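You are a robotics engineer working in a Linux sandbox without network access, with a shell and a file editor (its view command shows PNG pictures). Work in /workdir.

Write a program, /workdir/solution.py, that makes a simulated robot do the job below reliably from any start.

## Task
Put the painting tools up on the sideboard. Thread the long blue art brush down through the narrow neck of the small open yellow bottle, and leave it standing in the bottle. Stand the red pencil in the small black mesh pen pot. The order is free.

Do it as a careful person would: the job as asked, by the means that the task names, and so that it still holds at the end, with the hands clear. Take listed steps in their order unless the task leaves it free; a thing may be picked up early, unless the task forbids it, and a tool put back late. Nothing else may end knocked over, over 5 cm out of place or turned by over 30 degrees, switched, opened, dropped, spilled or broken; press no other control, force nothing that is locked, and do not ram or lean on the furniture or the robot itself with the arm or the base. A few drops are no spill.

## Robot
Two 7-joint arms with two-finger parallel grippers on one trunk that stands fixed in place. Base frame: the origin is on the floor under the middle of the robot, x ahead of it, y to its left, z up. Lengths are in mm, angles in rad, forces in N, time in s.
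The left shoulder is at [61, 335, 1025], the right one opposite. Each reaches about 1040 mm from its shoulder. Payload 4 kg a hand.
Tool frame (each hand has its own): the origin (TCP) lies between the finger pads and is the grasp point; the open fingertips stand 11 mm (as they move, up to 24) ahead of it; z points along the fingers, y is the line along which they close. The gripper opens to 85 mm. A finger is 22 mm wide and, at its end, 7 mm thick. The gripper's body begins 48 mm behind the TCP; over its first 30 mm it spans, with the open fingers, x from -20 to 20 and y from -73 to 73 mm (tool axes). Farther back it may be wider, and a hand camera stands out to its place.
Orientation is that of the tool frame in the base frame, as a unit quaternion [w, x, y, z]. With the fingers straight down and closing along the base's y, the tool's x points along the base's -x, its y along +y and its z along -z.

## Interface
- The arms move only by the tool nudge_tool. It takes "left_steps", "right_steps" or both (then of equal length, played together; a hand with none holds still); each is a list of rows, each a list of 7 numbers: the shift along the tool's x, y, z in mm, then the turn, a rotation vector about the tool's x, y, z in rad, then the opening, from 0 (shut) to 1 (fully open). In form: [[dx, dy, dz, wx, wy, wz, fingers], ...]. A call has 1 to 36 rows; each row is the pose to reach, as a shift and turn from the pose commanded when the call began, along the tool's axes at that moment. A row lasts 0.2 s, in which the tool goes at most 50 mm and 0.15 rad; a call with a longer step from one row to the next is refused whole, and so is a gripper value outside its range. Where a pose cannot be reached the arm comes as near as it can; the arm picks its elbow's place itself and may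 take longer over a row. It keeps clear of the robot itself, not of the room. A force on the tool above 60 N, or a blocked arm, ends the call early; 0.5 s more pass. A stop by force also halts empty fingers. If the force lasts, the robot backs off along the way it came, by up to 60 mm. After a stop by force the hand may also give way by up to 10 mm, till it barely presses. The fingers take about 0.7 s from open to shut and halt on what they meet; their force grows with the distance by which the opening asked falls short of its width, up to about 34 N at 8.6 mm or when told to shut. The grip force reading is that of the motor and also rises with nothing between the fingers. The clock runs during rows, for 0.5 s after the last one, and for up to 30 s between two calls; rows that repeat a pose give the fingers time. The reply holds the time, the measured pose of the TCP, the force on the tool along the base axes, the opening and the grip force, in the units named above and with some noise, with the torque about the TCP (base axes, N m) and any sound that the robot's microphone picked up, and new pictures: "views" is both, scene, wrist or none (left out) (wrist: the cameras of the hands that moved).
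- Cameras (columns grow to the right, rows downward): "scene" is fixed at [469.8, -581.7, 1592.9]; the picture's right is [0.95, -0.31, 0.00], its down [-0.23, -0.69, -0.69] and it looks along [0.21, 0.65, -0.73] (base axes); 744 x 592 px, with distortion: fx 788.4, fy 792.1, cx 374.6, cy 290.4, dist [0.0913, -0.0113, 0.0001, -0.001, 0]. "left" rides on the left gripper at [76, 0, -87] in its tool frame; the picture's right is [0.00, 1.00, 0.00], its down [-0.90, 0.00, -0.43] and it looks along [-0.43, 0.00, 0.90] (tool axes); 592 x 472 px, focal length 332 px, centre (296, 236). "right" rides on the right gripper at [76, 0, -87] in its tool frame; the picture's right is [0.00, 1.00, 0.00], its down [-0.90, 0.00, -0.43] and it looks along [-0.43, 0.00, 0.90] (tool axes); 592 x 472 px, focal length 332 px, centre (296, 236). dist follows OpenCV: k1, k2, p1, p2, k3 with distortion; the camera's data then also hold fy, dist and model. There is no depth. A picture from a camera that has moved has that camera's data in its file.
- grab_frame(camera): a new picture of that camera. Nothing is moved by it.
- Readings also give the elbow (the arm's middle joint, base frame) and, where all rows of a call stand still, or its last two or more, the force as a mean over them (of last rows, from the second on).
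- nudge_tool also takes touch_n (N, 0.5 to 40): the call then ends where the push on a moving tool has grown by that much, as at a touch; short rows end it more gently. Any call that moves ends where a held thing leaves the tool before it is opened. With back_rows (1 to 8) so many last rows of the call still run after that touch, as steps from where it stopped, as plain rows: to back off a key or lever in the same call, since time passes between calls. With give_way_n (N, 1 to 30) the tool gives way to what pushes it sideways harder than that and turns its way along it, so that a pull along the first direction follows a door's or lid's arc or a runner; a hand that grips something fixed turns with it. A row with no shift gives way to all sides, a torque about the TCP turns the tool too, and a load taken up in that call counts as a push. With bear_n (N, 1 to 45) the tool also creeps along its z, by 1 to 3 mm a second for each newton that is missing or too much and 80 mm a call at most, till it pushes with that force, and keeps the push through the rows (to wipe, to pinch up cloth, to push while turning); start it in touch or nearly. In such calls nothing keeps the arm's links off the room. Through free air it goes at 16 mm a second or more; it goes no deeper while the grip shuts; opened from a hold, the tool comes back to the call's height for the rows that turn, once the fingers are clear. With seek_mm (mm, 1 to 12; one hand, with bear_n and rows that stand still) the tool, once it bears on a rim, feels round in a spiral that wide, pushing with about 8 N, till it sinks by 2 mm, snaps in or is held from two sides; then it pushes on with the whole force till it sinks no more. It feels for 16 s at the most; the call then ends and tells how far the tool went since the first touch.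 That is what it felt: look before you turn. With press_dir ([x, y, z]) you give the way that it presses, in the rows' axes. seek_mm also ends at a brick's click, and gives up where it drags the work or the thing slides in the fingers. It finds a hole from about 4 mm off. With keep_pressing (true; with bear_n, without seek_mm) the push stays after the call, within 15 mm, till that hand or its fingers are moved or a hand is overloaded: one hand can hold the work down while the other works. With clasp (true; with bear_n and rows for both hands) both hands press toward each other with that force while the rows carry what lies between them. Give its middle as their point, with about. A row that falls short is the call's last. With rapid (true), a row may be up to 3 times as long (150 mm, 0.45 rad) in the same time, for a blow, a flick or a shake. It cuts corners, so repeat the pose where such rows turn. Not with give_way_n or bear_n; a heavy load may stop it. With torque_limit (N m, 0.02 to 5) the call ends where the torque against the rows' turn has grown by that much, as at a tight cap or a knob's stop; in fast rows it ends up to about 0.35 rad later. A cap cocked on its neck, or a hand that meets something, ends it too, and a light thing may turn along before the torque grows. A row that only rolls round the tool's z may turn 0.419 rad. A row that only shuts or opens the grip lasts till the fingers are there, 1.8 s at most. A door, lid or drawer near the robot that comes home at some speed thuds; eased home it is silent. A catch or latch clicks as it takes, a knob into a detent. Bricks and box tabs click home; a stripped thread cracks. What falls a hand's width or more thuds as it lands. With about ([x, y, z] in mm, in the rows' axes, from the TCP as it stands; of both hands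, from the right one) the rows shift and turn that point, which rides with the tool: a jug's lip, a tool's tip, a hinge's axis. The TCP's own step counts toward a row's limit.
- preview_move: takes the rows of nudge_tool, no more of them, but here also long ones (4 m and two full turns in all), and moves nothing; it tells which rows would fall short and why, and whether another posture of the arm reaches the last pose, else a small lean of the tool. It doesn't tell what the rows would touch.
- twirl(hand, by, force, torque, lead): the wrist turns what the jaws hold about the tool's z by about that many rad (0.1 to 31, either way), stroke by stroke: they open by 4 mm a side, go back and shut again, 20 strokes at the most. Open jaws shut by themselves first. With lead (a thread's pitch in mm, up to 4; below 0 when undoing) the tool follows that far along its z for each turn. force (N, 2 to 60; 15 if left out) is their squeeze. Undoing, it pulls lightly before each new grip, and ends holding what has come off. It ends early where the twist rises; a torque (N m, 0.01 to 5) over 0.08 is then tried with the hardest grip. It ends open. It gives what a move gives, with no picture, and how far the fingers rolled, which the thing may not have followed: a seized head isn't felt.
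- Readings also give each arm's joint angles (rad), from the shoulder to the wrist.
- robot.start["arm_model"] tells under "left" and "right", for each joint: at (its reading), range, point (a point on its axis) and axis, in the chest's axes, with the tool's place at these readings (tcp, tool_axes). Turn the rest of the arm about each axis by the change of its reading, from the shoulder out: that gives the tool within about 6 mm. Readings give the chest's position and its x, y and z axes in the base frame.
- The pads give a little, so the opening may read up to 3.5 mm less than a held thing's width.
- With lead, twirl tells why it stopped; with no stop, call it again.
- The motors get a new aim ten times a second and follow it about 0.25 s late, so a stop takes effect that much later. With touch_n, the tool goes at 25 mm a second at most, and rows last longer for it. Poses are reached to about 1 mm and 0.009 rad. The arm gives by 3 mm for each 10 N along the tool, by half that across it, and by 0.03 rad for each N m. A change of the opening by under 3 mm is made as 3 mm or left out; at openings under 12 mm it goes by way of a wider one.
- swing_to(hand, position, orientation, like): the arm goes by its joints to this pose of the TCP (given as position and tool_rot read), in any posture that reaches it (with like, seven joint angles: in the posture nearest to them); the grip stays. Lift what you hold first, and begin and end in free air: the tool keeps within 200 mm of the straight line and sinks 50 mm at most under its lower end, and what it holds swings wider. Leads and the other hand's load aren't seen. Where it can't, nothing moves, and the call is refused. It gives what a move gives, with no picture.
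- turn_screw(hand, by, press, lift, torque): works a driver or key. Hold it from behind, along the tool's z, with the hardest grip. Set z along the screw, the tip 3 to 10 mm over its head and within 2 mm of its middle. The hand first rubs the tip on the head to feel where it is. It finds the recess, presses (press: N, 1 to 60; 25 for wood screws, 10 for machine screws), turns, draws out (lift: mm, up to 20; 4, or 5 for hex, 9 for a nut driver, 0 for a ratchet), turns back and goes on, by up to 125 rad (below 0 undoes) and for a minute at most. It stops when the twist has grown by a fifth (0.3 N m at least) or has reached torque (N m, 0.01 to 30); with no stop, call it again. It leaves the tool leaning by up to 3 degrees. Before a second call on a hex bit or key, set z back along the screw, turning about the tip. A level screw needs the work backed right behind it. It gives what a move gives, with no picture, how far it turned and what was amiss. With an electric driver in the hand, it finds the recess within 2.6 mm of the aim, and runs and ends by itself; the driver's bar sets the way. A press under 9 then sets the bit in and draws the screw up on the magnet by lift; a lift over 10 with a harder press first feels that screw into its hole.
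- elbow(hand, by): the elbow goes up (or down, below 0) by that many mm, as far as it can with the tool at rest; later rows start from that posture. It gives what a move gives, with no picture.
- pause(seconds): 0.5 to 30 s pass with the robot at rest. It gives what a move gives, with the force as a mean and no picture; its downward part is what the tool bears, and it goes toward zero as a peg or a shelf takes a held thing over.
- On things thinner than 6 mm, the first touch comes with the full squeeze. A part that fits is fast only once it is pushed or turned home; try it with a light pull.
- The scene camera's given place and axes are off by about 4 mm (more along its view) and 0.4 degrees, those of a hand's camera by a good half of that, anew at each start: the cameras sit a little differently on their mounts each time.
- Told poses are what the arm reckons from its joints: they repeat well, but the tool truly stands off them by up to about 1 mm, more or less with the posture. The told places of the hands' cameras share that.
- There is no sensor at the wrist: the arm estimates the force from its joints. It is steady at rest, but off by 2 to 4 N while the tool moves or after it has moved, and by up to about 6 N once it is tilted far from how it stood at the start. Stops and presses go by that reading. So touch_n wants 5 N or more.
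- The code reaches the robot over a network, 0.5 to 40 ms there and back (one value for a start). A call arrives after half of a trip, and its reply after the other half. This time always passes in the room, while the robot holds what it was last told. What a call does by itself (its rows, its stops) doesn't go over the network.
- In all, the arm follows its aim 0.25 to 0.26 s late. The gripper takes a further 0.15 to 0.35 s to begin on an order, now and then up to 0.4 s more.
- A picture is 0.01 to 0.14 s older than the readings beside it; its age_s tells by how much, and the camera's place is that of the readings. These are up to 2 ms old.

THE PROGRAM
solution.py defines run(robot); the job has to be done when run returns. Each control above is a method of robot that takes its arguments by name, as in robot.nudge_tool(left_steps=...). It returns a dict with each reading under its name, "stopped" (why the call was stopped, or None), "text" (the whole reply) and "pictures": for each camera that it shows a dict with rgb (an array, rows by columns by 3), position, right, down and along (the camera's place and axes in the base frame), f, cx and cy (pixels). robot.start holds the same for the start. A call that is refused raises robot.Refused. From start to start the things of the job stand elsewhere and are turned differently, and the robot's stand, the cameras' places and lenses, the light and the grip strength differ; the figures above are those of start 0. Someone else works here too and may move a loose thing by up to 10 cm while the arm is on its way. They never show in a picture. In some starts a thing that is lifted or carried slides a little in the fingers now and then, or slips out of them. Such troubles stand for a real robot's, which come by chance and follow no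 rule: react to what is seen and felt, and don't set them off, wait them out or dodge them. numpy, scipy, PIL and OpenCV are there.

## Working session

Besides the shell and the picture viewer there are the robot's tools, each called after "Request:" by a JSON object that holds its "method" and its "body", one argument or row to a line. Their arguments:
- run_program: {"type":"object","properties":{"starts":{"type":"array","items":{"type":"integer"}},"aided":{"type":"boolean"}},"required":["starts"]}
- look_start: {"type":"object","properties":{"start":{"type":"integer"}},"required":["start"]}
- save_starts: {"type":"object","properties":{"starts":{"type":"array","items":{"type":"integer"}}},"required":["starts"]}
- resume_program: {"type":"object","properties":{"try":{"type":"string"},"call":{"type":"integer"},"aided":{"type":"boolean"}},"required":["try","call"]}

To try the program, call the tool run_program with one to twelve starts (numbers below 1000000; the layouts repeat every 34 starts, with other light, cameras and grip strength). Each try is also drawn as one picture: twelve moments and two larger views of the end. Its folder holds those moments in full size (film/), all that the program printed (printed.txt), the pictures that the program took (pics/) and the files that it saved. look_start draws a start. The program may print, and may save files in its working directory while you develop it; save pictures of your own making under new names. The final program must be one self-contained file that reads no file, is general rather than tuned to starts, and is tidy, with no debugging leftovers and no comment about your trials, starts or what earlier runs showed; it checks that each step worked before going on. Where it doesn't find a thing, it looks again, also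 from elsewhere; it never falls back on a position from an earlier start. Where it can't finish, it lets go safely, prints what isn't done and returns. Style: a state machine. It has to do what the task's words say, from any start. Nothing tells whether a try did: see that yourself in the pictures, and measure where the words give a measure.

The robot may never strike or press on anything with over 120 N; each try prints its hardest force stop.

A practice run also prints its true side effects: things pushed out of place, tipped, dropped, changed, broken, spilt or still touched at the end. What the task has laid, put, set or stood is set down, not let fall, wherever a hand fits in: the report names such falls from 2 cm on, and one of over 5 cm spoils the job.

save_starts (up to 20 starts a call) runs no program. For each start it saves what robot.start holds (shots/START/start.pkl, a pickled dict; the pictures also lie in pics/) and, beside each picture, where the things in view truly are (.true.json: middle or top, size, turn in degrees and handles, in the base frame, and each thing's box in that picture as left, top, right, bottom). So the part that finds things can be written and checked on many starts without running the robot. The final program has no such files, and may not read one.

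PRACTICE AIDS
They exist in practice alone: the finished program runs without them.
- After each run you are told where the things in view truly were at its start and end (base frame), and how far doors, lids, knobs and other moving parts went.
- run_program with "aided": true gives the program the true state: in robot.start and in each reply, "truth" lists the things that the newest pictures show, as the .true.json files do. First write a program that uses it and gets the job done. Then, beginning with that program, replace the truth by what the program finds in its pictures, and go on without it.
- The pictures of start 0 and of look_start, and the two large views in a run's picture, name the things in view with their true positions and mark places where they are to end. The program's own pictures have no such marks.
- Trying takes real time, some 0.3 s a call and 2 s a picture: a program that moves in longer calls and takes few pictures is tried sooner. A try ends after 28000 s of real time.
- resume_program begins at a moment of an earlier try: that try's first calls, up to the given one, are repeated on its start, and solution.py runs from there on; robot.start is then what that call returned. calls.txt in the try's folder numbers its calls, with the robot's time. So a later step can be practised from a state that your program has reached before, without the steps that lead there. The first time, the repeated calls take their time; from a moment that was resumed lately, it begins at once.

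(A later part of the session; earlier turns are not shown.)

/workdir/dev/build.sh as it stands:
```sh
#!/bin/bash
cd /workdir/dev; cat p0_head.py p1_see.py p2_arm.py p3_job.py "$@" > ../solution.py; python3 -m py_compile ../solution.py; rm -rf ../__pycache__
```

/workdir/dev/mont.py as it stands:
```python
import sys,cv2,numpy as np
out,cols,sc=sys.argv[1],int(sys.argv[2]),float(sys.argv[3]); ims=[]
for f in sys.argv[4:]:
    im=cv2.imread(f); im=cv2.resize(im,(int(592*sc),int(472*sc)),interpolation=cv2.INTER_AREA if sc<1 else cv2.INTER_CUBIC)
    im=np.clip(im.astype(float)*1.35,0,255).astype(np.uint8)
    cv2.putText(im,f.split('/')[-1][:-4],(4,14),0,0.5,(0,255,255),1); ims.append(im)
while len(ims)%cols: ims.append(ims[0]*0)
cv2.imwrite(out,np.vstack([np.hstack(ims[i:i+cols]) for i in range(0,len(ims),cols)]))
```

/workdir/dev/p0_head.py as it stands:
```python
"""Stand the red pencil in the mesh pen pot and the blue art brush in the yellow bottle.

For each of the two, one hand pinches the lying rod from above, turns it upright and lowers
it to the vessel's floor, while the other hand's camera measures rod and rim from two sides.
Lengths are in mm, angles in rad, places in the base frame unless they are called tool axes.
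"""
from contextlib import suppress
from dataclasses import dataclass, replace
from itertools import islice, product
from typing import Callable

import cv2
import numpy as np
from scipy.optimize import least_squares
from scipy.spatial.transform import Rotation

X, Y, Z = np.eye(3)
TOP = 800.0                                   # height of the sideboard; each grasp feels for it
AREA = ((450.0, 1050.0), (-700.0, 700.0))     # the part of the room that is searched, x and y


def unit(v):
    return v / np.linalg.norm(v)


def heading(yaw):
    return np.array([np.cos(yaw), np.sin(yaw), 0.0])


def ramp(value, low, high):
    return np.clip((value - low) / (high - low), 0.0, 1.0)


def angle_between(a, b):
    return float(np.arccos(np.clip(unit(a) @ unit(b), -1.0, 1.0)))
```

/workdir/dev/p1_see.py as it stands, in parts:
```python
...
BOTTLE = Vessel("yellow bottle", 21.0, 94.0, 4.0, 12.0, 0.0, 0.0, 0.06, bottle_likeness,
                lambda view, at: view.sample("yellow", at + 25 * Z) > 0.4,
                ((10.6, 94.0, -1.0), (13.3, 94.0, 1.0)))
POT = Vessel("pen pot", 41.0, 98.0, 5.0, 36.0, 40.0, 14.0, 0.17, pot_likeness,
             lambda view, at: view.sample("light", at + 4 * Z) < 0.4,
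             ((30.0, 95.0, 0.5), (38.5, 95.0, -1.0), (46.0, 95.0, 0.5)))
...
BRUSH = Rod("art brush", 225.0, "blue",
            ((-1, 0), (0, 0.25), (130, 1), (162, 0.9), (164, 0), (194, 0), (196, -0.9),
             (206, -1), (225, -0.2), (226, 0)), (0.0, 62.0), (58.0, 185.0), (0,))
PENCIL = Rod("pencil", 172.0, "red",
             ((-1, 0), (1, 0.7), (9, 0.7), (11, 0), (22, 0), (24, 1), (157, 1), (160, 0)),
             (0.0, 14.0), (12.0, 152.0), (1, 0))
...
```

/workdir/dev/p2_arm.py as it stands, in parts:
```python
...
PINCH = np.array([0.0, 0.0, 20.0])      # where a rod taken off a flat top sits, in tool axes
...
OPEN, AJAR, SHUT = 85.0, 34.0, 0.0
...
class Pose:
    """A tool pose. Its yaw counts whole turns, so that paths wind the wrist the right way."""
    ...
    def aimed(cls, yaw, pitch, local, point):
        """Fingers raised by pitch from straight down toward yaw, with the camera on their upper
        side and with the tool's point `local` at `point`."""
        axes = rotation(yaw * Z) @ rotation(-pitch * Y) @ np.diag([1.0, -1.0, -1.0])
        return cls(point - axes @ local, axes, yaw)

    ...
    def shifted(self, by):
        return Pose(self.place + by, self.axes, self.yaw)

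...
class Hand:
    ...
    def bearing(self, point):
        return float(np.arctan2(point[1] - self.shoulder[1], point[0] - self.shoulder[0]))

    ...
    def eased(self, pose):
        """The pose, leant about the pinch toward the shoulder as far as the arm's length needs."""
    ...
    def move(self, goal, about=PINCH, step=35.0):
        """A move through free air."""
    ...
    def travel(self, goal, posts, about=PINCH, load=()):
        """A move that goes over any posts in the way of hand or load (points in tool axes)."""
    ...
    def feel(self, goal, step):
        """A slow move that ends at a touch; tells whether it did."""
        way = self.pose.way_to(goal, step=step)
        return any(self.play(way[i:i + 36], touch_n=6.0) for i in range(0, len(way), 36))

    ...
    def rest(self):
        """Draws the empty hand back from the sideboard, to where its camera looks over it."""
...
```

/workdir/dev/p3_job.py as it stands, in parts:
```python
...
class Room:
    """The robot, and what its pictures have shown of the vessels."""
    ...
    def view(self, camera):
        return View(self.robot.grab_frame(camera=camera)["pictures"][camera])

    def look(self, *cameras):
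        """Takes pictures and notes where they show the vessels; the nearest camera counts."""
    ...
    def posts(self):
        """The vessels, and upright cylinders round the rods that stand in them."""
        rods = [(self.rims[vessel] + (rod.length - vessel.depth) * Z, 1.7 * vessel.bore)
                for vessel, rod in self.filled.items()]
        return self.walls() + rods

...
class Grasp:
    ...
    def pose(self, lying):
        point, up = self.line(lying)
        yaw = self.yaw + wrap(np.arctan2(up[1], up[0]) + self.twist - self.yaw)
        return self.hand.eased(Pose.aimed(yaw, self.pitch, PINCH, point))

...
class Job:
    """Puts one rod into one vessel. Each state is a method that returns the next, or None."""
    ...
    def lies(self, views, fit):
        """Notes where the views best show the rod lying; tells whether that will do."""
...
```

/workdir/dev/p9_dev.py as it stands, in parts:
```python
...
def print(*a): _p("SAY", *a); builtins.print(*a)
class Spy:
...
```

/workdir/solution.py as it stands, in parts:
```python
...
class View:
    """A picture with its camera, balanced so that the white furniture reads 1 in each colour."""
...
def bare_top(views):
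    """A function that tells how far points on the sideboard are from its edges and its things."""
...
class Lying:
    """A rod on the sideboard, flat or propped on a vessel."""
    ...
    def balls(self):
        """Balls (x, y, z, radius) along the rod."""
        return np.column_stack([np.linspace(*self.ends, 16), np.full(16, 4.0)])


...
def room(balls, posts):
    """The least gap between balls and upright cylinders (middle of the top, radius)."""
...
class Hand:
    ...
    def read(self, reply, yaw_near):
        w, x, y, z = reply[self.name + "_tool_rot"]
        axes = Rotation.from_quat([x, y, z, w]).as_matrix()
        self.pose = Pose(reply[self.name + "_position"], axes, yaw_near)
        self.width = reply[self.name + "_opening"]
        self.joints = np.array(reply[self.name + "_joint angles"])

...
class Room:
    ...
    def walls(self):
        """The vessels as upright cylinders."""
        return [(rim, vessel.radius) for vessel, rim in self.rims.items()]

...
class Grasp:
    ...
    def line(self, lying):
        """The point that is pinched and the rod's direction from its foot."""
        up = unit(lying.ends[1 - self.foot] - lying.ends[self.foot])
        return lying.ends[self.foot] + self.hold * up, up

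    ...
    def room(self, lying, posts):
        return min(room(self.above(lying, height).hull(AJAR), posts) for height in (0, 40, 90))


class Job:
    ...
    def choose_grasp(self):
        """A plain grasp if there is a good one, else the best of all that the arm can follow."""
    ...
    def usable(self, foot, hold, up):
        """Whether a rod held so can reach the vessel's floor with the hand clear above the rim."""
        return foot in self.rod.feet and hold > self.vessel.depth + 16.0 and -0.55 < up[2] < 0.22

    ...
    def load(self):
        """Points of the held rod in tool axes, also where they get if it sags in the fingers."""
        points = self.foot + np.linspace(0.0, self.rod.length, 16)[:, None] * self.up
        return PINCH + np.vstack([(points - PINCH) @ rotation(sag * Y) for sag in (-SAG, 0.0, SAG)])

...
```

View /tmp/m1.png

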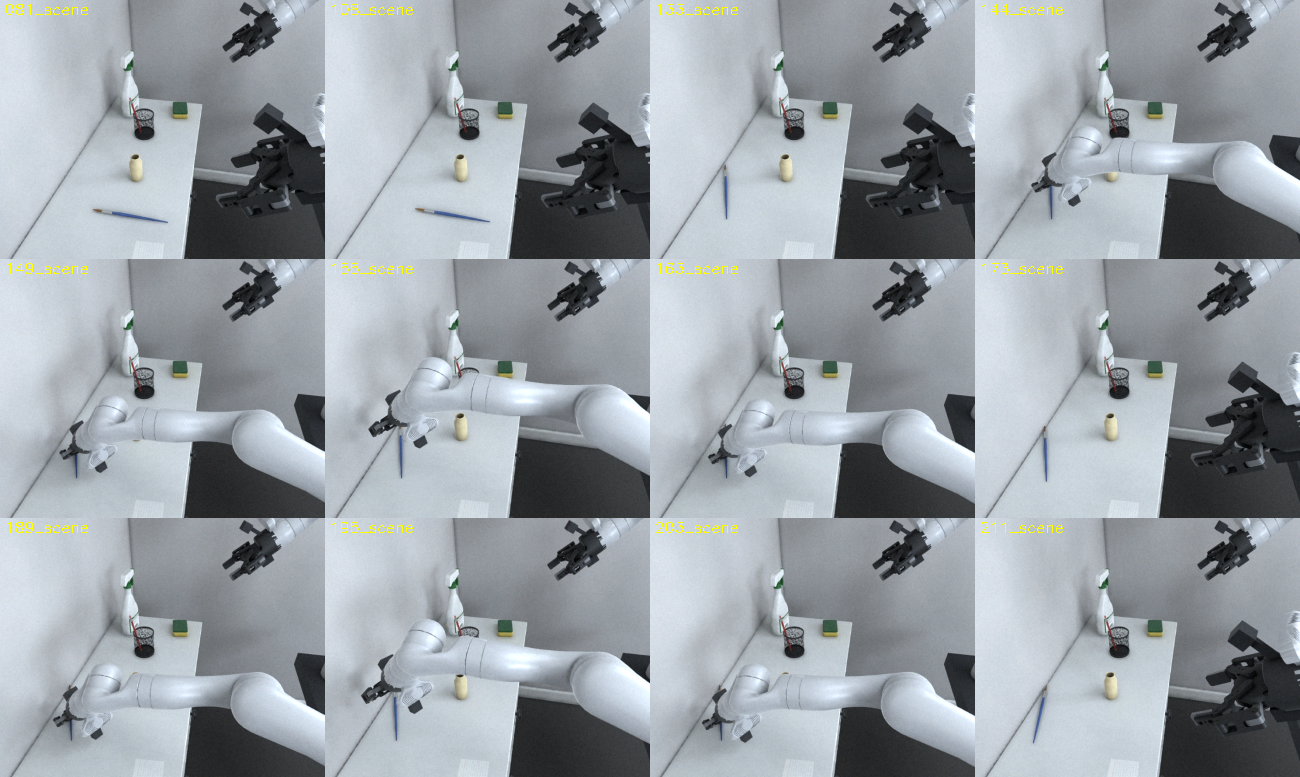

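```bash
cd /workdir && dev/build.sh p9_dev.py && cat dev/t_grasp.py && cat dev/p7_prop.py && cat dev/p8_drop.py && cat dev/log.py
```

```text
import sys,pickle,time
exec(open('/workdir/solution.py').read().split('# ---- DEV ONLY')[0])
class R: start=pickle.load(open('/workdir/shots/0/start.pkl','rb'))
w=Room(R); rng=np.random.default_rng(int(sys.argv[1]))
for h in w.hands: h.can_follow=lambda g: True
for rod,ves in ((BRUSH,BOTTLE),(PENCIL,POT)):
    n=0;res=[];T=0
    while n<25:
        sh=np.array([rng.choice([0,0,0,50]),rng.choice([-100,-50,0,0,50,100]),0])
        w.rims={BOTTLE:np.array([720,20,894.])+sh,POT:np.array([750,-220,898.])+sh}
        w.filled={POT:PENCIL} if rod is BRUSH else {}
        c=w.rims[ves]*(1,1,0)+[rng.uniform(-130,130),rng.uniform(-100,130),804]; d=heading(rng.uniform(-np.pi,np.pi))
        l=Lying(np.array([c-d*rod.length/2,c+d*rod.length/2]),1)
        if room(l.balls(),[(r,v.radius) for v,r in w.rims.items()])<0 or l.ends[:,0].max()>950+sh[0]: continue
        n+=1; j=Job(w,rod,ves); j.lying=l; t=time.time()
        try:
            g=j.choose_grasp(); p=g.pose(l); up=unit((g.line(l)[1]@p.axes)*(1,0,1))
            res.append('ok' if j.usable(g.foot,g.hold,up) else 'lay')
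        except Setback: res.append('NONE'); print(rod.name,c.round(),sh,round(np.degrees(np.arctan2(d[1],d[0]))),'gap',round(room(l.balls(),w.posts())))
        T=max(T,time.time()-t)
    print(rod.name,{k:res.count(k) for k in set(res)},'max s',round(T,1))

# ---- DEV ONLY: props each rod on its vessel once
_lift7 = Job.lift
def lift7(self):
    r = _lift7(self)
    if getattr(self, "was_propped", False): return r
    self.was_propped = True
    rng = np.random.default_rng(int(abs(self.hand.pose.place.sum() * 1000)))
    hand = self.hand; reach = rng.uniform(185, 205) if self.rod is BRUSH else 158.0
    alpha = np.arcsin((self.vessel.height + 1) / reach)
    yaw = hand.bearing(self.rim) + rng.uniform(-1.5, 1.5)
    R = 14.0 if self.rod is BRUSH else 40.0
    low = np.append(self.rim[:2], TOP + 4) - (R + reach * np.cos(alpha)) * heading(yaw)
    while low[0] < 570: 
        yaw += 0.1 * np.sign(yaw); low = np.append(self.rim[:2], TOP + 4) - (R + reach * np.cos(alpha)) * heading(yaw)
    pose = Pose.aimed(yaw, alpha, self.foot, low)
    _p("PROP", yaw, low)
    self.convey(self.aloft(pose), PINCH); hand.move(pose.shifted(2 * Z), step=12.0)
    hand.grip(16.0); hand.grip(AJAR); self.back_off()
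    return self.locate
Job.lift = lift7


# ---- DEV ONLY: forced drops
class Dropper:
    def __init__(s, robot):
        s._r = robot; s.start = robot.start; s.Refused = robot.Refused
        s.rng = np.random.default_rng(int(abs(robot.start["left_position"][0] * 1000 + robot.start["right_position"][1] * 10)))
        s.left = None; s.count = {}
    def __getattr__(s, name): return getattr(s._r, name)
    def arm(s, job):
        n = s.count[job.rod.name] = s.count.get(job.rod.name, 0) + 1
        s.key = job.hand.name + "_steps"; s.job = job
        s.left = int(s.rng.integers(3, 15)) if n <= 2 else None
    def nudge_tool(s, **k):
        if s.left is not None and s.key in k and "touch_n" not in k and s.job.holding and s.job.well_held():
            rows = k[s.key]
            up = s.job.hand.pose.axes[2, 2] > -0.7
            tips = np.linalg.norm(rows[-1][3:5]) > 0.6
            if tips or up:
                if s.left < len(rows):
                    rows = (rows + rows[-1:] * 3)[:s.left + 3]
                    rows = rows[:s.left] + [r[:6] + [0.25] for r in rows[s.left:]] + [rows[-1][:6] + [0.25]] * 2 + [rows[-1][:6] + [0.0]] * 4
                    _p("DROP at row", s.left); s.left = None
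                    k[s.key] = rows
                else: s.left -= len(rows) - 1
        return s._r.nudge_tool(**k)
_lift = Job.lift
def lift(self):
    r = _lift(self); DROPPER.arm(self); return r
Job.lift = lift
_run0 = run
def run(robot):
    global DROPPER
    DROPPER = Dropper(robot); _run0(DROPPER)
import re,sys,numpy as np
prev={}; lo=int(sys.argv[2]) if len(sys.argv)>2 else 0; hi=int(sys.argv[3]) if len(sys.argv)>3 else 9999; n=0; lt={}
for l in open(sys.argv[1]+'/trace.txt'):
    k=re.match(r'\s+(\d+) ',l)
    if k: n=int(k[1])
    m=re.match(r'\s+(\d+) \w+ (left|right) t \S+ (\[.*?\]).* o (\S+) (.*)',l)
    if m:
        p=np.array(eval(m[3])+[float(m[4])]); h=m[2]
        same=h in prev and np.abs(prev[h]-p).max()<1 and not (m[5].strip() and h in m[5]); prev[h]=p
        if same: continue
    t=re.match(r'\s+TRUTH (.*?) (\[.*?\])',l)
    if t:
        p=np.array(eval(t[2])); same=t[1] in lt and np.abs(lt[t[1]]-p).max()<1.5
        if same: continue
        lt[t[1]]=p
    if ' pic ' in l or not lo<=n<=hi: continue
    l=re.sub(r' F \[.*?\]','',l).replace('the force on the tool changed by as much','touch').replace('nudge ','').replace('.0,',',').replace('.0]',']')
    print(re.sub(r'array|, (?=[-\d])',' ',re.sub(r'\s+',' ',l))[:190])
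```

Request:
{"method": "resume_program", "body": {
  "try": "017_start1012",
  "call": 112,
  "aided": true
}}

```text
start 1012: the program ran to its end; ended at 409 s after 189 calls; force stops 0; side effects: none; picture: runs/019_start1012/film.png
truly, at the start (base frame, mm): pencil middle [730.0, -170.0, 804.0], turned 0.0 degrees; pen pot middle [800.0, -270.0, 849.0], turned 0.0 degrees; art brush middle [750.0, 120.0, 805.0], turned 0.0 degrees; gum bottle middle [770.0, -30.0, 847.0], turned 0.0 degrees; index card middle [670.0, 250.0, 800.0], turned -86.0 degrees
truly, at the end (base frame, mm): pencil middle [829.0, -260.0, 889.0], turned -160.0 degrees; pen pot middle [801.0, -270.0, 849.0], turned 0.0 degrees; art brush middle [778.0, -37.0, 916.0], turned -44.0 degrees; gum bottle middle [770.0, -30.0, 847.0], turned 0.0 degrees; index card middle [670.0, 250.0, 800.0], turned -86.0 degrees; rubber stamp middle [690.0, 410.0, 839.0], turned -80.0 degrees; sponge middle [680.0, -450.0, 816.0]; spray bottle trigger middle [894.0, -456.0, 1025.0], turned to -0.0 degrees (shut 0.0, open 20.0)
truly, parts that move: spray bottle trigger turns from 0 (shut) to 20 (open) degrees: -0 at the start, -0 to -0 on the way, -0 at the end; top sideboard drawer slides from 0 (shut) to 308 (open) mm: 0 at the start, 0 to 0 on the way, 0 at the end; right sideboard door turns from 0 (shut) to 108 (open) degrees: 0 at the start, 0 to 0 on the way, 0 at the end; middle sideboard drawer slides from 0 (shut) to 308 (open) mm: 0 at the start, 0 to 0 on the way, 0 at the end
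The art brush: it left the fingers.
The art brush: it left the fingers.
The art brush: it left the fingers.
Done: the pencil stands in the pen pot.
Done: the art brush stands in the yellow bottle.
```

```bash
cd /workdir && python3 dev/sum.py runs/019*; python3 dev/log.py runs/019_start1012 0 62 | cut -c1-150
```

```text
019_start1012 loc (0.96) loc app des pin app des pin lif {36 art brush moved [3 4 1]} <36 SLIP> rec loc [[950  57] z[797.0, 812.0]] app des pin app des pin lif <74 SLIP> rec loc [[948  56] z[800.0, 810.0]] app des pin app des pin lif lay <118 SLIP> rec loc [[762 177] z[799.0, 811.0]] app des pin lif PUT (1.00) chk (1.00) chk (1.00)
     t 408.4 n 189 elbow 343 392 1109 q5 1.4 [('pen', '79', '[803.0, 974.0]'), ('art', '82', '[804.0, 1028.0]')]
 TRUTH pencil [829 -260 889] -160.0 79 [803 974] 
 TRUTH pen pot [801 -270 849] 0.0 0 [800 898] 
 TRUTH art brush [946 53 803] -63.0 144 [792 815] 
 TRUTH gum bottle [770 -30 847] 0.0 0 [800 894] 
STATE pencil locate 
 standing_fit 0.9615384615384616 
STATE art brush locate 
 standing_fit 0.0 
 find_lying ([[897.5 142], [996.4 -60.1]] 0.96) 
 find_lying ([[897.6 150.1], [998.8 -50.8]] 0.97) 
 find_lying ([[891.8 146.4], [997 -52.5]] 0.98) 
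 find_propped None 
STATE art brush approach 
 8 left t 175.1 [874.6 98 975.7] q [0.4 1 0.4 0.9 -0.8 0.7 -2] el [384 213 1267] o 84.8 
 8 right t 175.1 [510 -275.4 1160.1] q [-0 -0.2 0 2 -0.5 0.5 0.6] el [-28 -334 1436] o 85.3 
 9 left t 176.4 [922.3 74.2 948.4] q [0.3 1.2 0.5 0.4 -0.8 0.9 -2.5] el [434 216 1179] o 84.8 
 find_lying ([[897.2 149.1], [998 -52]] 0.9) 
 find_propped None 
STATE art brush descend 
 13 left t 179.0 [927 75.3 865.4] q [0.3 1.3 0.5 0.4 -0.8 0.9 -2.5] el [451 218 1134] o 34.0 
 find_lying ([[898.8 147.2], [1000.8 -53.4]] 0.94) 
STATE art brush pinch 
 16 left t 180.8 [928.5 73.4 832.1] q [0.3 1.3 0.5 0.4 -0.8 0.8 -2.5] el [454 215 1116] o 34.0 
 17 left t 183.7 [928.9 72.9 825.4] q [0.3 1.4 0.5 0.4 -0.9 0.8 -2.5] el [455 216 1113] o 34.0 stopped in row 12 (left hand): touch as was asked; the 
 find_lying ([[974.4 9.4], [865.9 206.5]] 0.86) 
 lying_fit 0.5720540854138361 
 21 left t 187.3 [859.9 117.1 926.9] q [0.3 1 0.4 0.9 -0.9 0.8 -2.2] el [393 223 1258] o 34.0 
STATE art brush approach 
 23 left t 188.9 [922 87.8 949.3] q [0.3 1.2 0.5 0.4 -0.8 0.9 -2.5] el [437 232 1184] o 85.3 
 find_lying ([[900.4 146.1], [1000.3 -55.5]] 0.91) 
 find_propped None 
STATE art brush descend 
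 27 left t 191.4 [922.6 85.8 864.2] q [0.3 1.3 0.4 0.4 -0.8 0.9 -2.5] el [452 229 1138] o 34.0 
 find_lying ([[900.2 145.3], [1002.2 -55.2]] 0.93) 
STATE art brush pinch 
 30 left t 193.1 [923.9 85 831.8] q [0.3 1.4 0.5 0.3 -0.8 0.9 -2.5] el [460 229 1110] o 34.0 
 31 left t 196.4 [925 84.8 825] q [0.3 1.4 0.4 0.4 -0.8 0.9 -2.5] el [460 229 1110] o 34.0 stopped in row 14 (left hand): touch as was asked; the 
 find_lying ([[972.8 12], [865.3 209.6]] 0.86) 
 lying_fit 0.5003973850728498 
 35 left t 199.4 [924.6 84 827.9] q [0.3 1.4 0.5 0.3 -0.8 0.9 -2.5] el [460 229 1109] o 7.6 
STATE art brush lift 
 36 left t 200.8 [924.2 84.5 850.9] q [0.3 1.3 0.4 0.4 -0.8 0.9 -2.5] el [454 226 1131] o 0.0 stopped in row 4 (left hand): the held thing left the to
 TRUTH art brush [950 57 805] -58.0 36 [797 812] 
SAY The art brush: it left the fingers. 
STATE art brush recover 
 37 left t 202.1 [924.2 84.5 850.9] q [0.3 1.3 0.4 0.4 -0.8 0.9 -2.5] el [454 226 1131] o 34.0 
 38 left t 203.8 [879.9 112.5 918.3] q [0.3 1.1 0.4 0.8 -0.8 0.8 -2.3] el [413 228 1230] o 34.0 
STATE art brush locate 
 39 left t 205.7 [879.8 114.6 1098.9] q [0.2 1 0.5 0.4 -0.7 1.2 -2.6] el [403 253 1256] o 34.0 
 40 left t 207.6 [879.1 113.6 1098.5] q [0.2 1 0.5 0.4 -0.7 1.2 -2.6] el [403 253 1256] o 84.8 
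 41 swing left t 217.5 [510.5 274.7 1160] q [-0 -0.2 0 2 -0.5 0.5 0.6] el [-27 335 1436] o 84.8 
 standing_fit 0.0 
 find_lying ([[892.8 141.8], [1009.8 -50.4]] 0.95) 
 find_lying ([[892.3 149.9], [1011.7 -40.7]] 0.96) 
 find_lying ([[886.7 145.5], [1010 -42.7]] 0.98) 
 find_propped None 
STATE art brush approach 
 46 left t 224.2 [875.9 118.4 967.3] q [0.3 1 0.4 0.8 -0.9 0.9 -1.9] el [406 247 1250] o 84.8 
 47 left t 225.5 [910.1 103.9 949.2] q [0.2 1.2 0.4 0.4 -0.9 1.1 -2.3] el [444 257 1180] o 84.8 
 find_lying ([[895.9 146.2], [1013.6 -45.5]] 0.93) 
 find_propped None 
STATE art brush descend 
 51 left t 228.0 [917.5 103.5 864.9] q [0.2 1.3 0.4 0.4 -0.9 1 -2.2] el [460 258 1134] o 33.6 
 find_lying ([[890.7 154.4], [1009.3 -36.8]] 0.89) 
 lying_fit 0.8860334612807158 
STATE art brush pinch 
 54 left t 229.7 [918.4 103.9 831] q [0.2 1.3 0.4 0.4 -0.9 0.9 -2.2] el [463 257 1120] o 33.6 
 55 left t 232.5 [918.1 103.7 825.1] q [0.2 1.3 0.4 0.4 -1 0.9 -2.2] el [463 253 1117] o 34.0 stopped in row 12 (left hand): touch as was asked; the 
 56 left t 233.4 [917.8 104.8 825.9] q [0.2 1.3 0.4 0.4 -1 0.9 -2.2] el [463 253 1118] o 33.6 
 find_lying ([[898.3 142.2], [1019.4 -47.4]] 0.79) 
 lying_fit 0.7963795388894205 
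 59 left t 236.2 [857.5 159.8 926.7] q [0.2 1 0.4 0.9 -1 0.9 -2] el [410 269 1250] o 33.6 
STATE art brush approach 
 61 left t 237.7 [923.8 88.7 948.7] q [0.3 1.2 0.8 0.4 -1 1 -2.6] el [436 210 1170] o 85.3 
```

```bash
cd /workdir && cat > dev/p6_try.py <<'E'


# ---- DEV ONLY: shove experiment
def run(robot):
    robot = Spy(robot)
    world = Room(robot); job = Job(world, BRUSH, BOTTLE); world.filled[POT] = PENCIL
    world.rest()
    for at in (30.0, 110.0):
        job.lies(world.look("scene", "left", "right"), 0.8)
        hand = world.hands[0]; l = job.lying
        along = unit(l.ends[1] - l.ends[0]); p = l.ends[0] + at * along
        push = np.cross(Z, along); push *= -np.sign(push @ heading(hand.bearing(p)))
        start = hand.eased(Pose.aimed(hand.bearing(p), 0.0, PINCH, p - 28 * push))
        builtins.print("lean", angle_between(start.axes[:, 2], -Z), "reach", hand.reach, hand.wrist, "push", push)
        hand.asked = SHUT
        hand.travel(hand.eased(start.shifted(100 * Z)), world.posts())
        hand.move(start.shifted(22 * Z), step=15.0)
        builtins.print("touch", hand.feel(start.shifted(-12 * Z), 1.2), hand.pose.place)
        hand.move(hand.pose.shifted(2.5 * Z))
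        for _ in range(3):
            builtins.print("stop", hand.feel(hand.pose.shifted(35 * push), 4.0), hand.pose.place)
            world.view("left"); world.view("scene")
        hand.move(hand.pose.shifted(-10 * push + 40 * Z))
        hand.rest()
    world.view("scene")
E
dev/build.sh p9_dev.py p6_try.py
```

```text
(no output)
```

Request:
{"method": "resume_program", "body": {
  "try": "017_start1012",
  "call": 188,
  "aided": true
}}

```text
start 1012: the program ran to its end; ended at 324 s after 41 calls; force stops 0; side effects: none; picture: runs/020_start1012/film.png
truly, at the start (base frame, mm): pencil middle [730.0, -170.0, 804.0], turned 0.0 degrees; pen pot middle [800.0, -270.0, 849.0], turned 0.0 degrees; art brush middle [750.0, 120.0, 805.0], turned 0.0 degrees; gum bottle middle [770.0, -30.0, 847.0], turned 0.0 degrees; index card middle [670.0, 250.0, 800.0], turned -86.0 degrees
truly, at the end (base frame, mm): pencil middle [829.0, -260.0, 889.0], turned -160.0 degrees; pen pot middle [801.0, -270.0, 849.0], turned 0.0 degrees; art brush middle [799.0, 13.0, 803.0], turned -69.0 degrees; gum bottle middle [761.0, -42.0, 847.0], turned 12.0 degrees; index card middle [670.0, 250.0, 800.0], turned -86.0 degrees; sponge middle [680.0, -450.0, 816.0]; spray bottle trigger middle [894.0, -456.0, 1025.0], turned to -0.0 degrees (shut 0.0, open 20.0)
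truly, parts that move: spray bottle trigger turns from 0 (shut) to 20 (open) degrees: -0 at the start, -0 to -0 on the way, -0 at the end; top sideboard drawer slides from 0 (shut) to 308 (open) mm: 0 at the start, 0 to 0 on the way, 0 at the end
lean 0.6799999999999998 reach 723.1468735125109 [  -0.    -0.  -309.5] push [-0.953 -0.304  0.   ]
touch True [961.3 159.8 825.3]
stop False [928.3 148.4 829. ]
stop False [894.3 138.1 828.9]
stop False [861.7 127.3 829.1]
lean 0.58 reach 723.1468735125109 [  -0.    -0.  -309.5] push [-0.946 -0.325  0.   ]
touch True [901.7  56.1 826.1]
stop False [868.4  44.3 828.4]
stop False [835.9  33.  828.3]
stop False [802.5  21.5 828. ]
```

```bash
cd /workdir && grep -E "TRUTH art|TRUTH gum| left t" runs/020_start1012/trace.txt | sed -E 's/ q \[[^]]*\] el \[[^]]*\]//' | cut -c1-120 | head -50; cd runs/020_start1012/pics; python3 ../../../dev/mont.py /tmp/m1.png 3 0.6 $(ls *left.png | tail -7 | head -3) $(ls *scene.png | tail -8 | head -3)
```

```text
      TRUTH art brush [969.0, 73.0, 804.0] -72.0 90 [797.0, 811.0]
      TRUTH gum bottle [770.0, -30.0, 847.0] 0.0 0 [800.0, 894.0]
    4 nudge left t 269.3 [961.0, 158.7, 919.6] F [-2.0, -1.9, 0.7] o 0.0 
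    5 nudge left t 271.3 [961.2, 158.9, 842.0] F [-1.3, -1.1, 0.8] o 0.0 
    6 nudge left t 276.1 [961.3, 159.8, 825.3] F [-2.2, -1.1, 0.7] o 0.0 stopped in row 21 (left hand): the force on the
    7 nudge left t 277.0 [961.1, 159.6, 827.3] F [-1.9, -0.6, 0.6] o 0.0 
    8 nudge left t 279.3 [928.3, 148.4, 829.0] F [-0.7, -1.1, 3.0] o 0.0 
      TRUTH art brush [954.0, 68.0, 804.0] -71.0 88 [796.0, 811.0]
      TRUTH art brush [954.0, 68.0, 804.0] -71.0 87 [796.0, 812.0]
    11 nudge left t 281.7 [894.3, 138.1, 828.9] F [-0.7, -1.2, 3.9] o 0.0 
      TRUTH art brush [920.0, 58.0, 804.0] -71.0 90 [796.0, 811.0]
      TRUTH art brush [920.0, 58.0, 804.0] -71.0 89 [796.0, 811.0]
    14 nudge left t 284.2 [861.7, 127.3, 829.1] F [-0.1, -2.2, 3.5] o 0.0 
      TRUTH art brush [887.0, 47.0, 804.0] -71.0 88 [796.0, 811.0]
    17 nudge left t 285.4 [870.9, 129.9, 867.6] F [-1.0, -3.1, 1.1] o 0.0 
      TRUTH art brush [887.0, 47.0, 804.0] -71.0 90 [797.0, 811.0]
    18 nudge left t 287.7 [870.3, 130.2, 1100.2] F [-1.0, -2.2, 1.6] o 0.0 
    19 nudge left t 289.6 [870.2, 130.1, 1099.9] F [-1.1, -2.3, 1.7] o 84.8 
    20 swing left t 294.2 [509.5, 275.2, 1160.8] F [-2.8, -2.3, 1.3] o 84.8 
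    24 nudge left t 299.3 [900.2, 54.4, 919.7] F [-1.9, -0.9, -0.5] o 0.0 
    25 nudge left t 301.2 [901.0, 57.1, 842.5] F [-0.5, -2.6, 1.6] o 0.0 
    26 nudge left t 305.6 [901.7, 56.1, 826.1] F [-2.6, -1.2, 2.8] o 0.0 stopped in row 20 (left hand): the force on the
    27 nudge left t 306.6 [901.8, 55.9, 828.2] F [-2.5, -0.8, 1.5] o 0.0 
    28 nudge left t 308.9 [868.4, 44.3, 828.4] F [-0.1, -2.0, 1.7] o 0.0 
      TRUTH art brush [864.0, 38.0, 803.0] -68.0 162 [792.0, 814.0]
    31 nudge left t 311.3 [835.9, 33.0, 828.3] F [-2.0, -1.0, 1.9] o 0.0 
      TRUTH art brush [831.0, 25.0, 804.0] -74.0 109 [795.0, 813.0]
      TRUTH art brush [831.0, 25.0, 804.0] -74.0 108 [795.0, 813.0]
    34 nudge left t 313.7 [802.5, 21.5, 828.0] F [-1.3, -1.5, 0.4] o 0.0 
      TRUTH art brush [799.0, 13.0, 803.0] -69.0 162 [792.0, 814.0]
      TRUTH gum bottle [761.0, -42.0, 847.0] 12.0 0 [800.0, 894.0]
    37 nudge left t 315.0 [811.9, 24.7, 868.8] F [-2.2, -2.2, 0.5] o 0.0 
    38 nudge left t 317.2 [810.8, 25.1, 1099.6] F [-0.9, -1.5, -0.1] o 0.0 
    39 nudge left t 319.3 [810.7, 24.8, 1099.4] F [-1.0, -1.5, -0.1] o 85.3 
    40 swing left t 324.1 [509.7, 274.5, 1159.8] F [-1.4, -2.4, 1.1] o 85.3 
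```

View /tmp/m1.png

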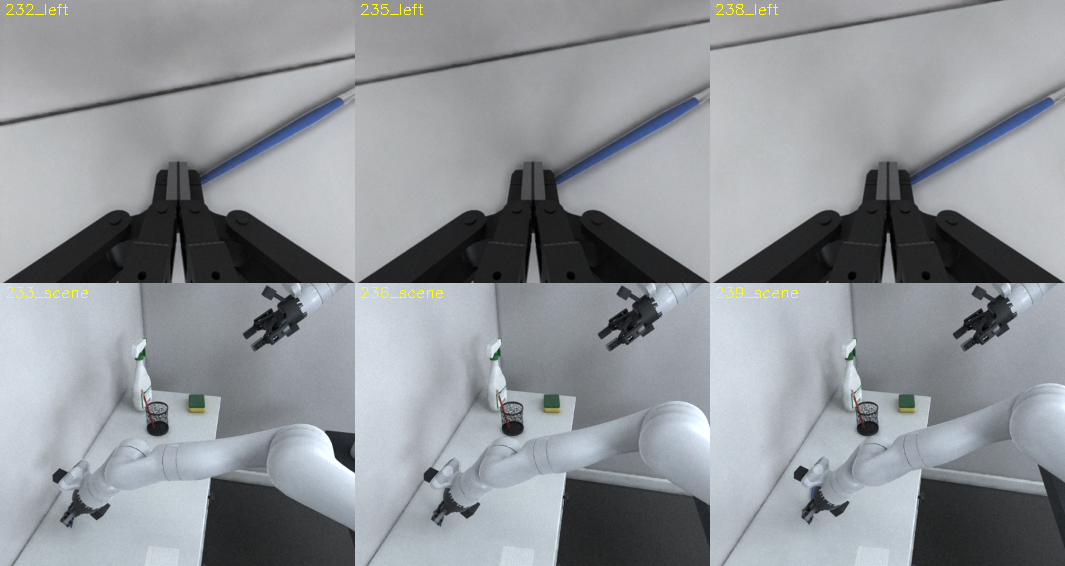

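```bash
cd /workdir && dev/build.sh && cat > dev/t_grasp2.py <<'E'
import sys,pickle,time
exec(open('/workdir/solution.py').read().split('# ---- DEV ONLY')[0])
class R: start=pickle.load(open('/workdir/shots/0/start.pkl','rb'))
w=Room(R); rng=np.random.default_rng(int(sys.argv[1]))
for h in w.hands: h.can_follow=lambda g: True
for rod,ves in ((BRUSH,BOTTLE),(PENCIL,POT)):
    n=0
    while n<20:
        sh=np.array([rng.choice([0,0,0,0,50]),rng.choice([-100,-50,0,0,50,100]),0])
        w.rims={BOTTLE:np.array([720,20,894.])+sh,POT:np.array([750,-220,898.])+sh}
        w.filled={POT:PENCIL} if rod is BRUSH else {}
        c=w.rims[ves]*(1,1,0)+[rng.uniform(-100,200),rng.uniform(-100,200),804]; d=heading(rng.uniform(-np.pi,np.pi))
        l=Lying(np.array([c-d*rod.length/2,c+d*rod.length/2]),1)
        if room(l.balls(),[(r,v.radius) for v,r in w.rims.items()])<0 or l.ends[:,0].max()>960+sh[0]: continue
        n+=1; j=Job(w,rod,ves); j.lying=l
        head=f"{rod.name[-6:]} {c[0]:.0f} {c[1]:.0f} sh{sh[0]} psi {np.degrees(np.arctan2(d[1],d[0])):.0f} gap {room(l.balls(),w.walls()):.0f}"
        try:
            g=j.choose_grasp(); p=g.pose(l); up=unit((g.line(l)[1]@p.axes)*(1,0,1)); tilt,roll=np.abs(p.axes[2,:2])
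            print('%.1f'%(8*tilt+16*roll+4*abs(g.twist)),head,'ok' if j.usable(g.foot,g.hold,up) else 'lay','tilt %.2f roll %.2f twist %.2f'%(tilt,roll,g.twist))
        except Setback: print('99',head,'NONE')
E
nproc; for s in 1 2 3 4; do OMP_NUM_THREADS=1 python3 dev/t_grasp2.py $s > /tmp/g$s.txt & done; wait; cat /tmp/g[1-4].txt | sort -rn > /tmp/g.txt; wc -l /tmp/g.txt; awk '{b=($1>90)?"none":($1>6)?"6+":($1>4.5)?"4.5+":($1>3)?"3+":"low"; c[b]++} END{for(k in c)print k,c[k]}' /tmp/g.txt; head -48 /tmp/g.txt
```

```text
2
160 /tmp/g.txt
none 12
low 87
3+ 18
6+ 16
4.5+ 27
99 pencil 940 -137 sh0 psi -92 gap 166 NONE
99 pencil 938 -107 sh0 psi 86 gap 139 NONE
99 pencil 936 -231 sh50 psi 97 gap 88 NONE
99 pencil 931 78 sh50 psi 77 gap 115 NONE
99 pencil 930 -171 sh50 psi 102 gap 92 NONE
99 pencil 926 -151 sh0 psi 88 gap 129 NONE
99 pencil 912 -274 sh50 psi 122 gap 48 NONE
99 pencil 896 -147 sh50 psi 71 gap 23 NONE
99 pencil 821 -275 sh0 psi 43 gap 7 NONE
99  brush 962 -90 sh50 psi -67 gap 148 NONE
99  brush 947 11 sh50 psi 70 gap 127 NONE
99  brush 875 137 sh50 psi -113 gap 65 NONE
8.9 pencil 895 -369 sh0 psi -90 gap 100 ok tilt 0.58 roll 0.14 twist 0.50
8.6 pencil 904 -333 sh0 psi 84 gap 115 ok tilt 0.59 roll 0.12 twist -0.50
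8.2  brush 830 -22 sh0 psi 74 gap 64 ok tilt 0.58 roll 0.10 twist 0.50
8.0 pencil 912 -80 sh0 psi 103 gap 133 lay tilt 0.61 roll 0.07 twist 0.50
7.7  brush 899 79 sh50 psi -134 gap 33 ok tilt 0.52 roll 0.09 twist -0.50
7.1 pencil 882 17 sh0 psi 93 gap 102 ok tilt 0.54 roll 0.05 twist 0.50
6.9  brush 810 -66 sh0 psi 81 gap 62 ok tilt 0.51 roll 0.05 twist 0.50
6.8 pencil 862 -23 sh0 psi -99 gap 71 lay tilt 0.59 roll 0.01 twist -0.50
6.8 pencil 826 -368 sh0 psi 96 gap 26 ok tilt 0.41 roll 0.10 twist -0.50
6.7 pencil 931 -301 sh50 psi -113 gap 108 ok tilt 0.51 roll 0.04 twist -0.50
6.4 pencil 815 -65 sh0 psi -57 gap 25 ok tilt 0.28 roll 0.14 twist 0.50
6.4  brush 876 98 sh0 psi -86 gap 135 lay tilt 0.54 roll 0.00 twist 0.50
6.3  brush 778 -118 sh0 psi 87 gap 35 ok tilt 0.54 roll 0.12 twist 0.00
6.2 pencil 915 -236 sh0 psi -110 gap 132 ok tilt 0.52 roll 0.00 twist -0.50
6.2 pencil 868 2 sh0 psi -83 gap 111 ok tilt 0.52 roll 0.00 twist 0.50
6.1 pencil 870 -39 sh0 psi -76 gap 90 ok tilt 0.54 roll 0.05 twist 0.25
6.0 pencil 903 3 sh0 psi 113 gap 129 ok tilt 0.54 roll 0.04 twist 0.25
6.0  brush 866 25 sh0 psi 103 gap 141 ok tilt 0.53 roll 0.05 twist 0.25
5.9 pencil 895 -88 sh50 psi -168 gap 20 lay tilt 0.60 roll 0.01 twist -0.25
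5.9 pencil 856 -102 sh0 psi 59 gap 17 lay tilt 0.61 roll 0.06 twist 0.00
5.9  brush 843 87 sh0 psi -101 gap 76 ok tilt 0.53 roll 0.04 twist -0.25
5.8 pencil 851 -49 sh0 psi 132 gap 48 ok tilt 0.44 roll 0.08 twist -0.25
5.6  brush 837 182 sh0 psi -80 gap 101 ok tilt 0.25 roll 0.10 twist 0.50
5.5 pencil 827 -132 sh0 psi 69 gap 2 lay tilt 0.42 roll 0.13 twist 0.00
5.5  brush 862 -98 sh0 psi -39 gap 30 lay tilt 0.56 roll 0.01 twist 0.25
5.4  brush 817 39 sh0 psi -126 gap 13 ok tilt 0.38 roll 0.09 twist 0.25
5.3 pencil 838 -4 sh0 psi -30 gap 29 ok tilt 0.33 roll 0.04 twist 0.50
5.2 pencil 917 -158 sh0 psi 62 gap 82 ok tilt 0.52 roll 0.00 twist -0.25
5.2 pencil 865 -337 sh0 psi -132 gap 52 ok tilt 0.52 roll 0.00 twist 0.25
5.2 pencil 858 -122 sh0 psi 53 gap 42 ok tilt 0.52 roll 0.00 twist 0.25
5.2 pencil 853 -172 sh0 psi 149 gap 49 ok tilt 0.52 roll 0.00 twist -0.25
5.2 pencil 829 -23 sh0 psi 167 gap 10 lay tilt 0.52 roll 0.00 twist 0.25
5.2  brush 850 42 sh0 psi -109 gap 90 ok tilt 0.52 roll 0.00 twist -0.25
5.2  brush 823 63 sh0 psi -102 gap 67 ok tilt 0.39 roll 0.13 twist 0.00
5.2  brush 807 41 sh0 psi 2 gap 7 lay tilt 0.51 roll 0.01 twist 0.25
5.1 pencil 904 -249 sh0 psi 61 gap 104 ok tilt 0.44 roll 0.03 twist -0.25
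```

```bash
cd /workdir && cat > dev/t_bare.py <<'E'
import sys,json,glob
from PIL import Image
exec(open('/workdir/solution.py').read().split('# ---- DEV ONLY')[0])
def load(p):
    d=json.load(open(p.replace('.png','.json'))); d['rgb']=np.array(Image.open(p).convert('RGB')); return d
print(json.load(open('/workdir/runs/017_start1012/pics/212_left.json')))
ims=[]
for run,ns in (('017_start1012',(211,212,213)),('016_start1010',(5,6,7)),('018_start1026',(5,6,7))):
    V=[View(load(glob.glob(f'/workdir/runs/{run}/pics/{n:03d}_*.png')[0])) for n in ns]
    c=bare_top(V); dist=[x.cell_contents for x in c.__closure__ if isinstance(x.cell_contents,np.ndarray) and x.cell_contents.ndim==2][0]
    im=np.clip(dist*6+60*(dist>0),0,255).astype(np.uint8)[::-1,::-1]; ims.append(im)
cv2.imwrite('/tmp/m1.png',np.vstack(ims))
E
python3 dev/t_bare.py
```

```text
{'position': [490.6, 280.9, 1273.6], 'right': [-0.2491, -0.9685, 0.0002], 'down': [-0.8714, 0.224, -0.4365], 'along': [0.4227, -0.109, -0.8997], 'f': 331.6, 'cx': 296.0, 'cy': 236.0, 'age_s': 0.138}
```

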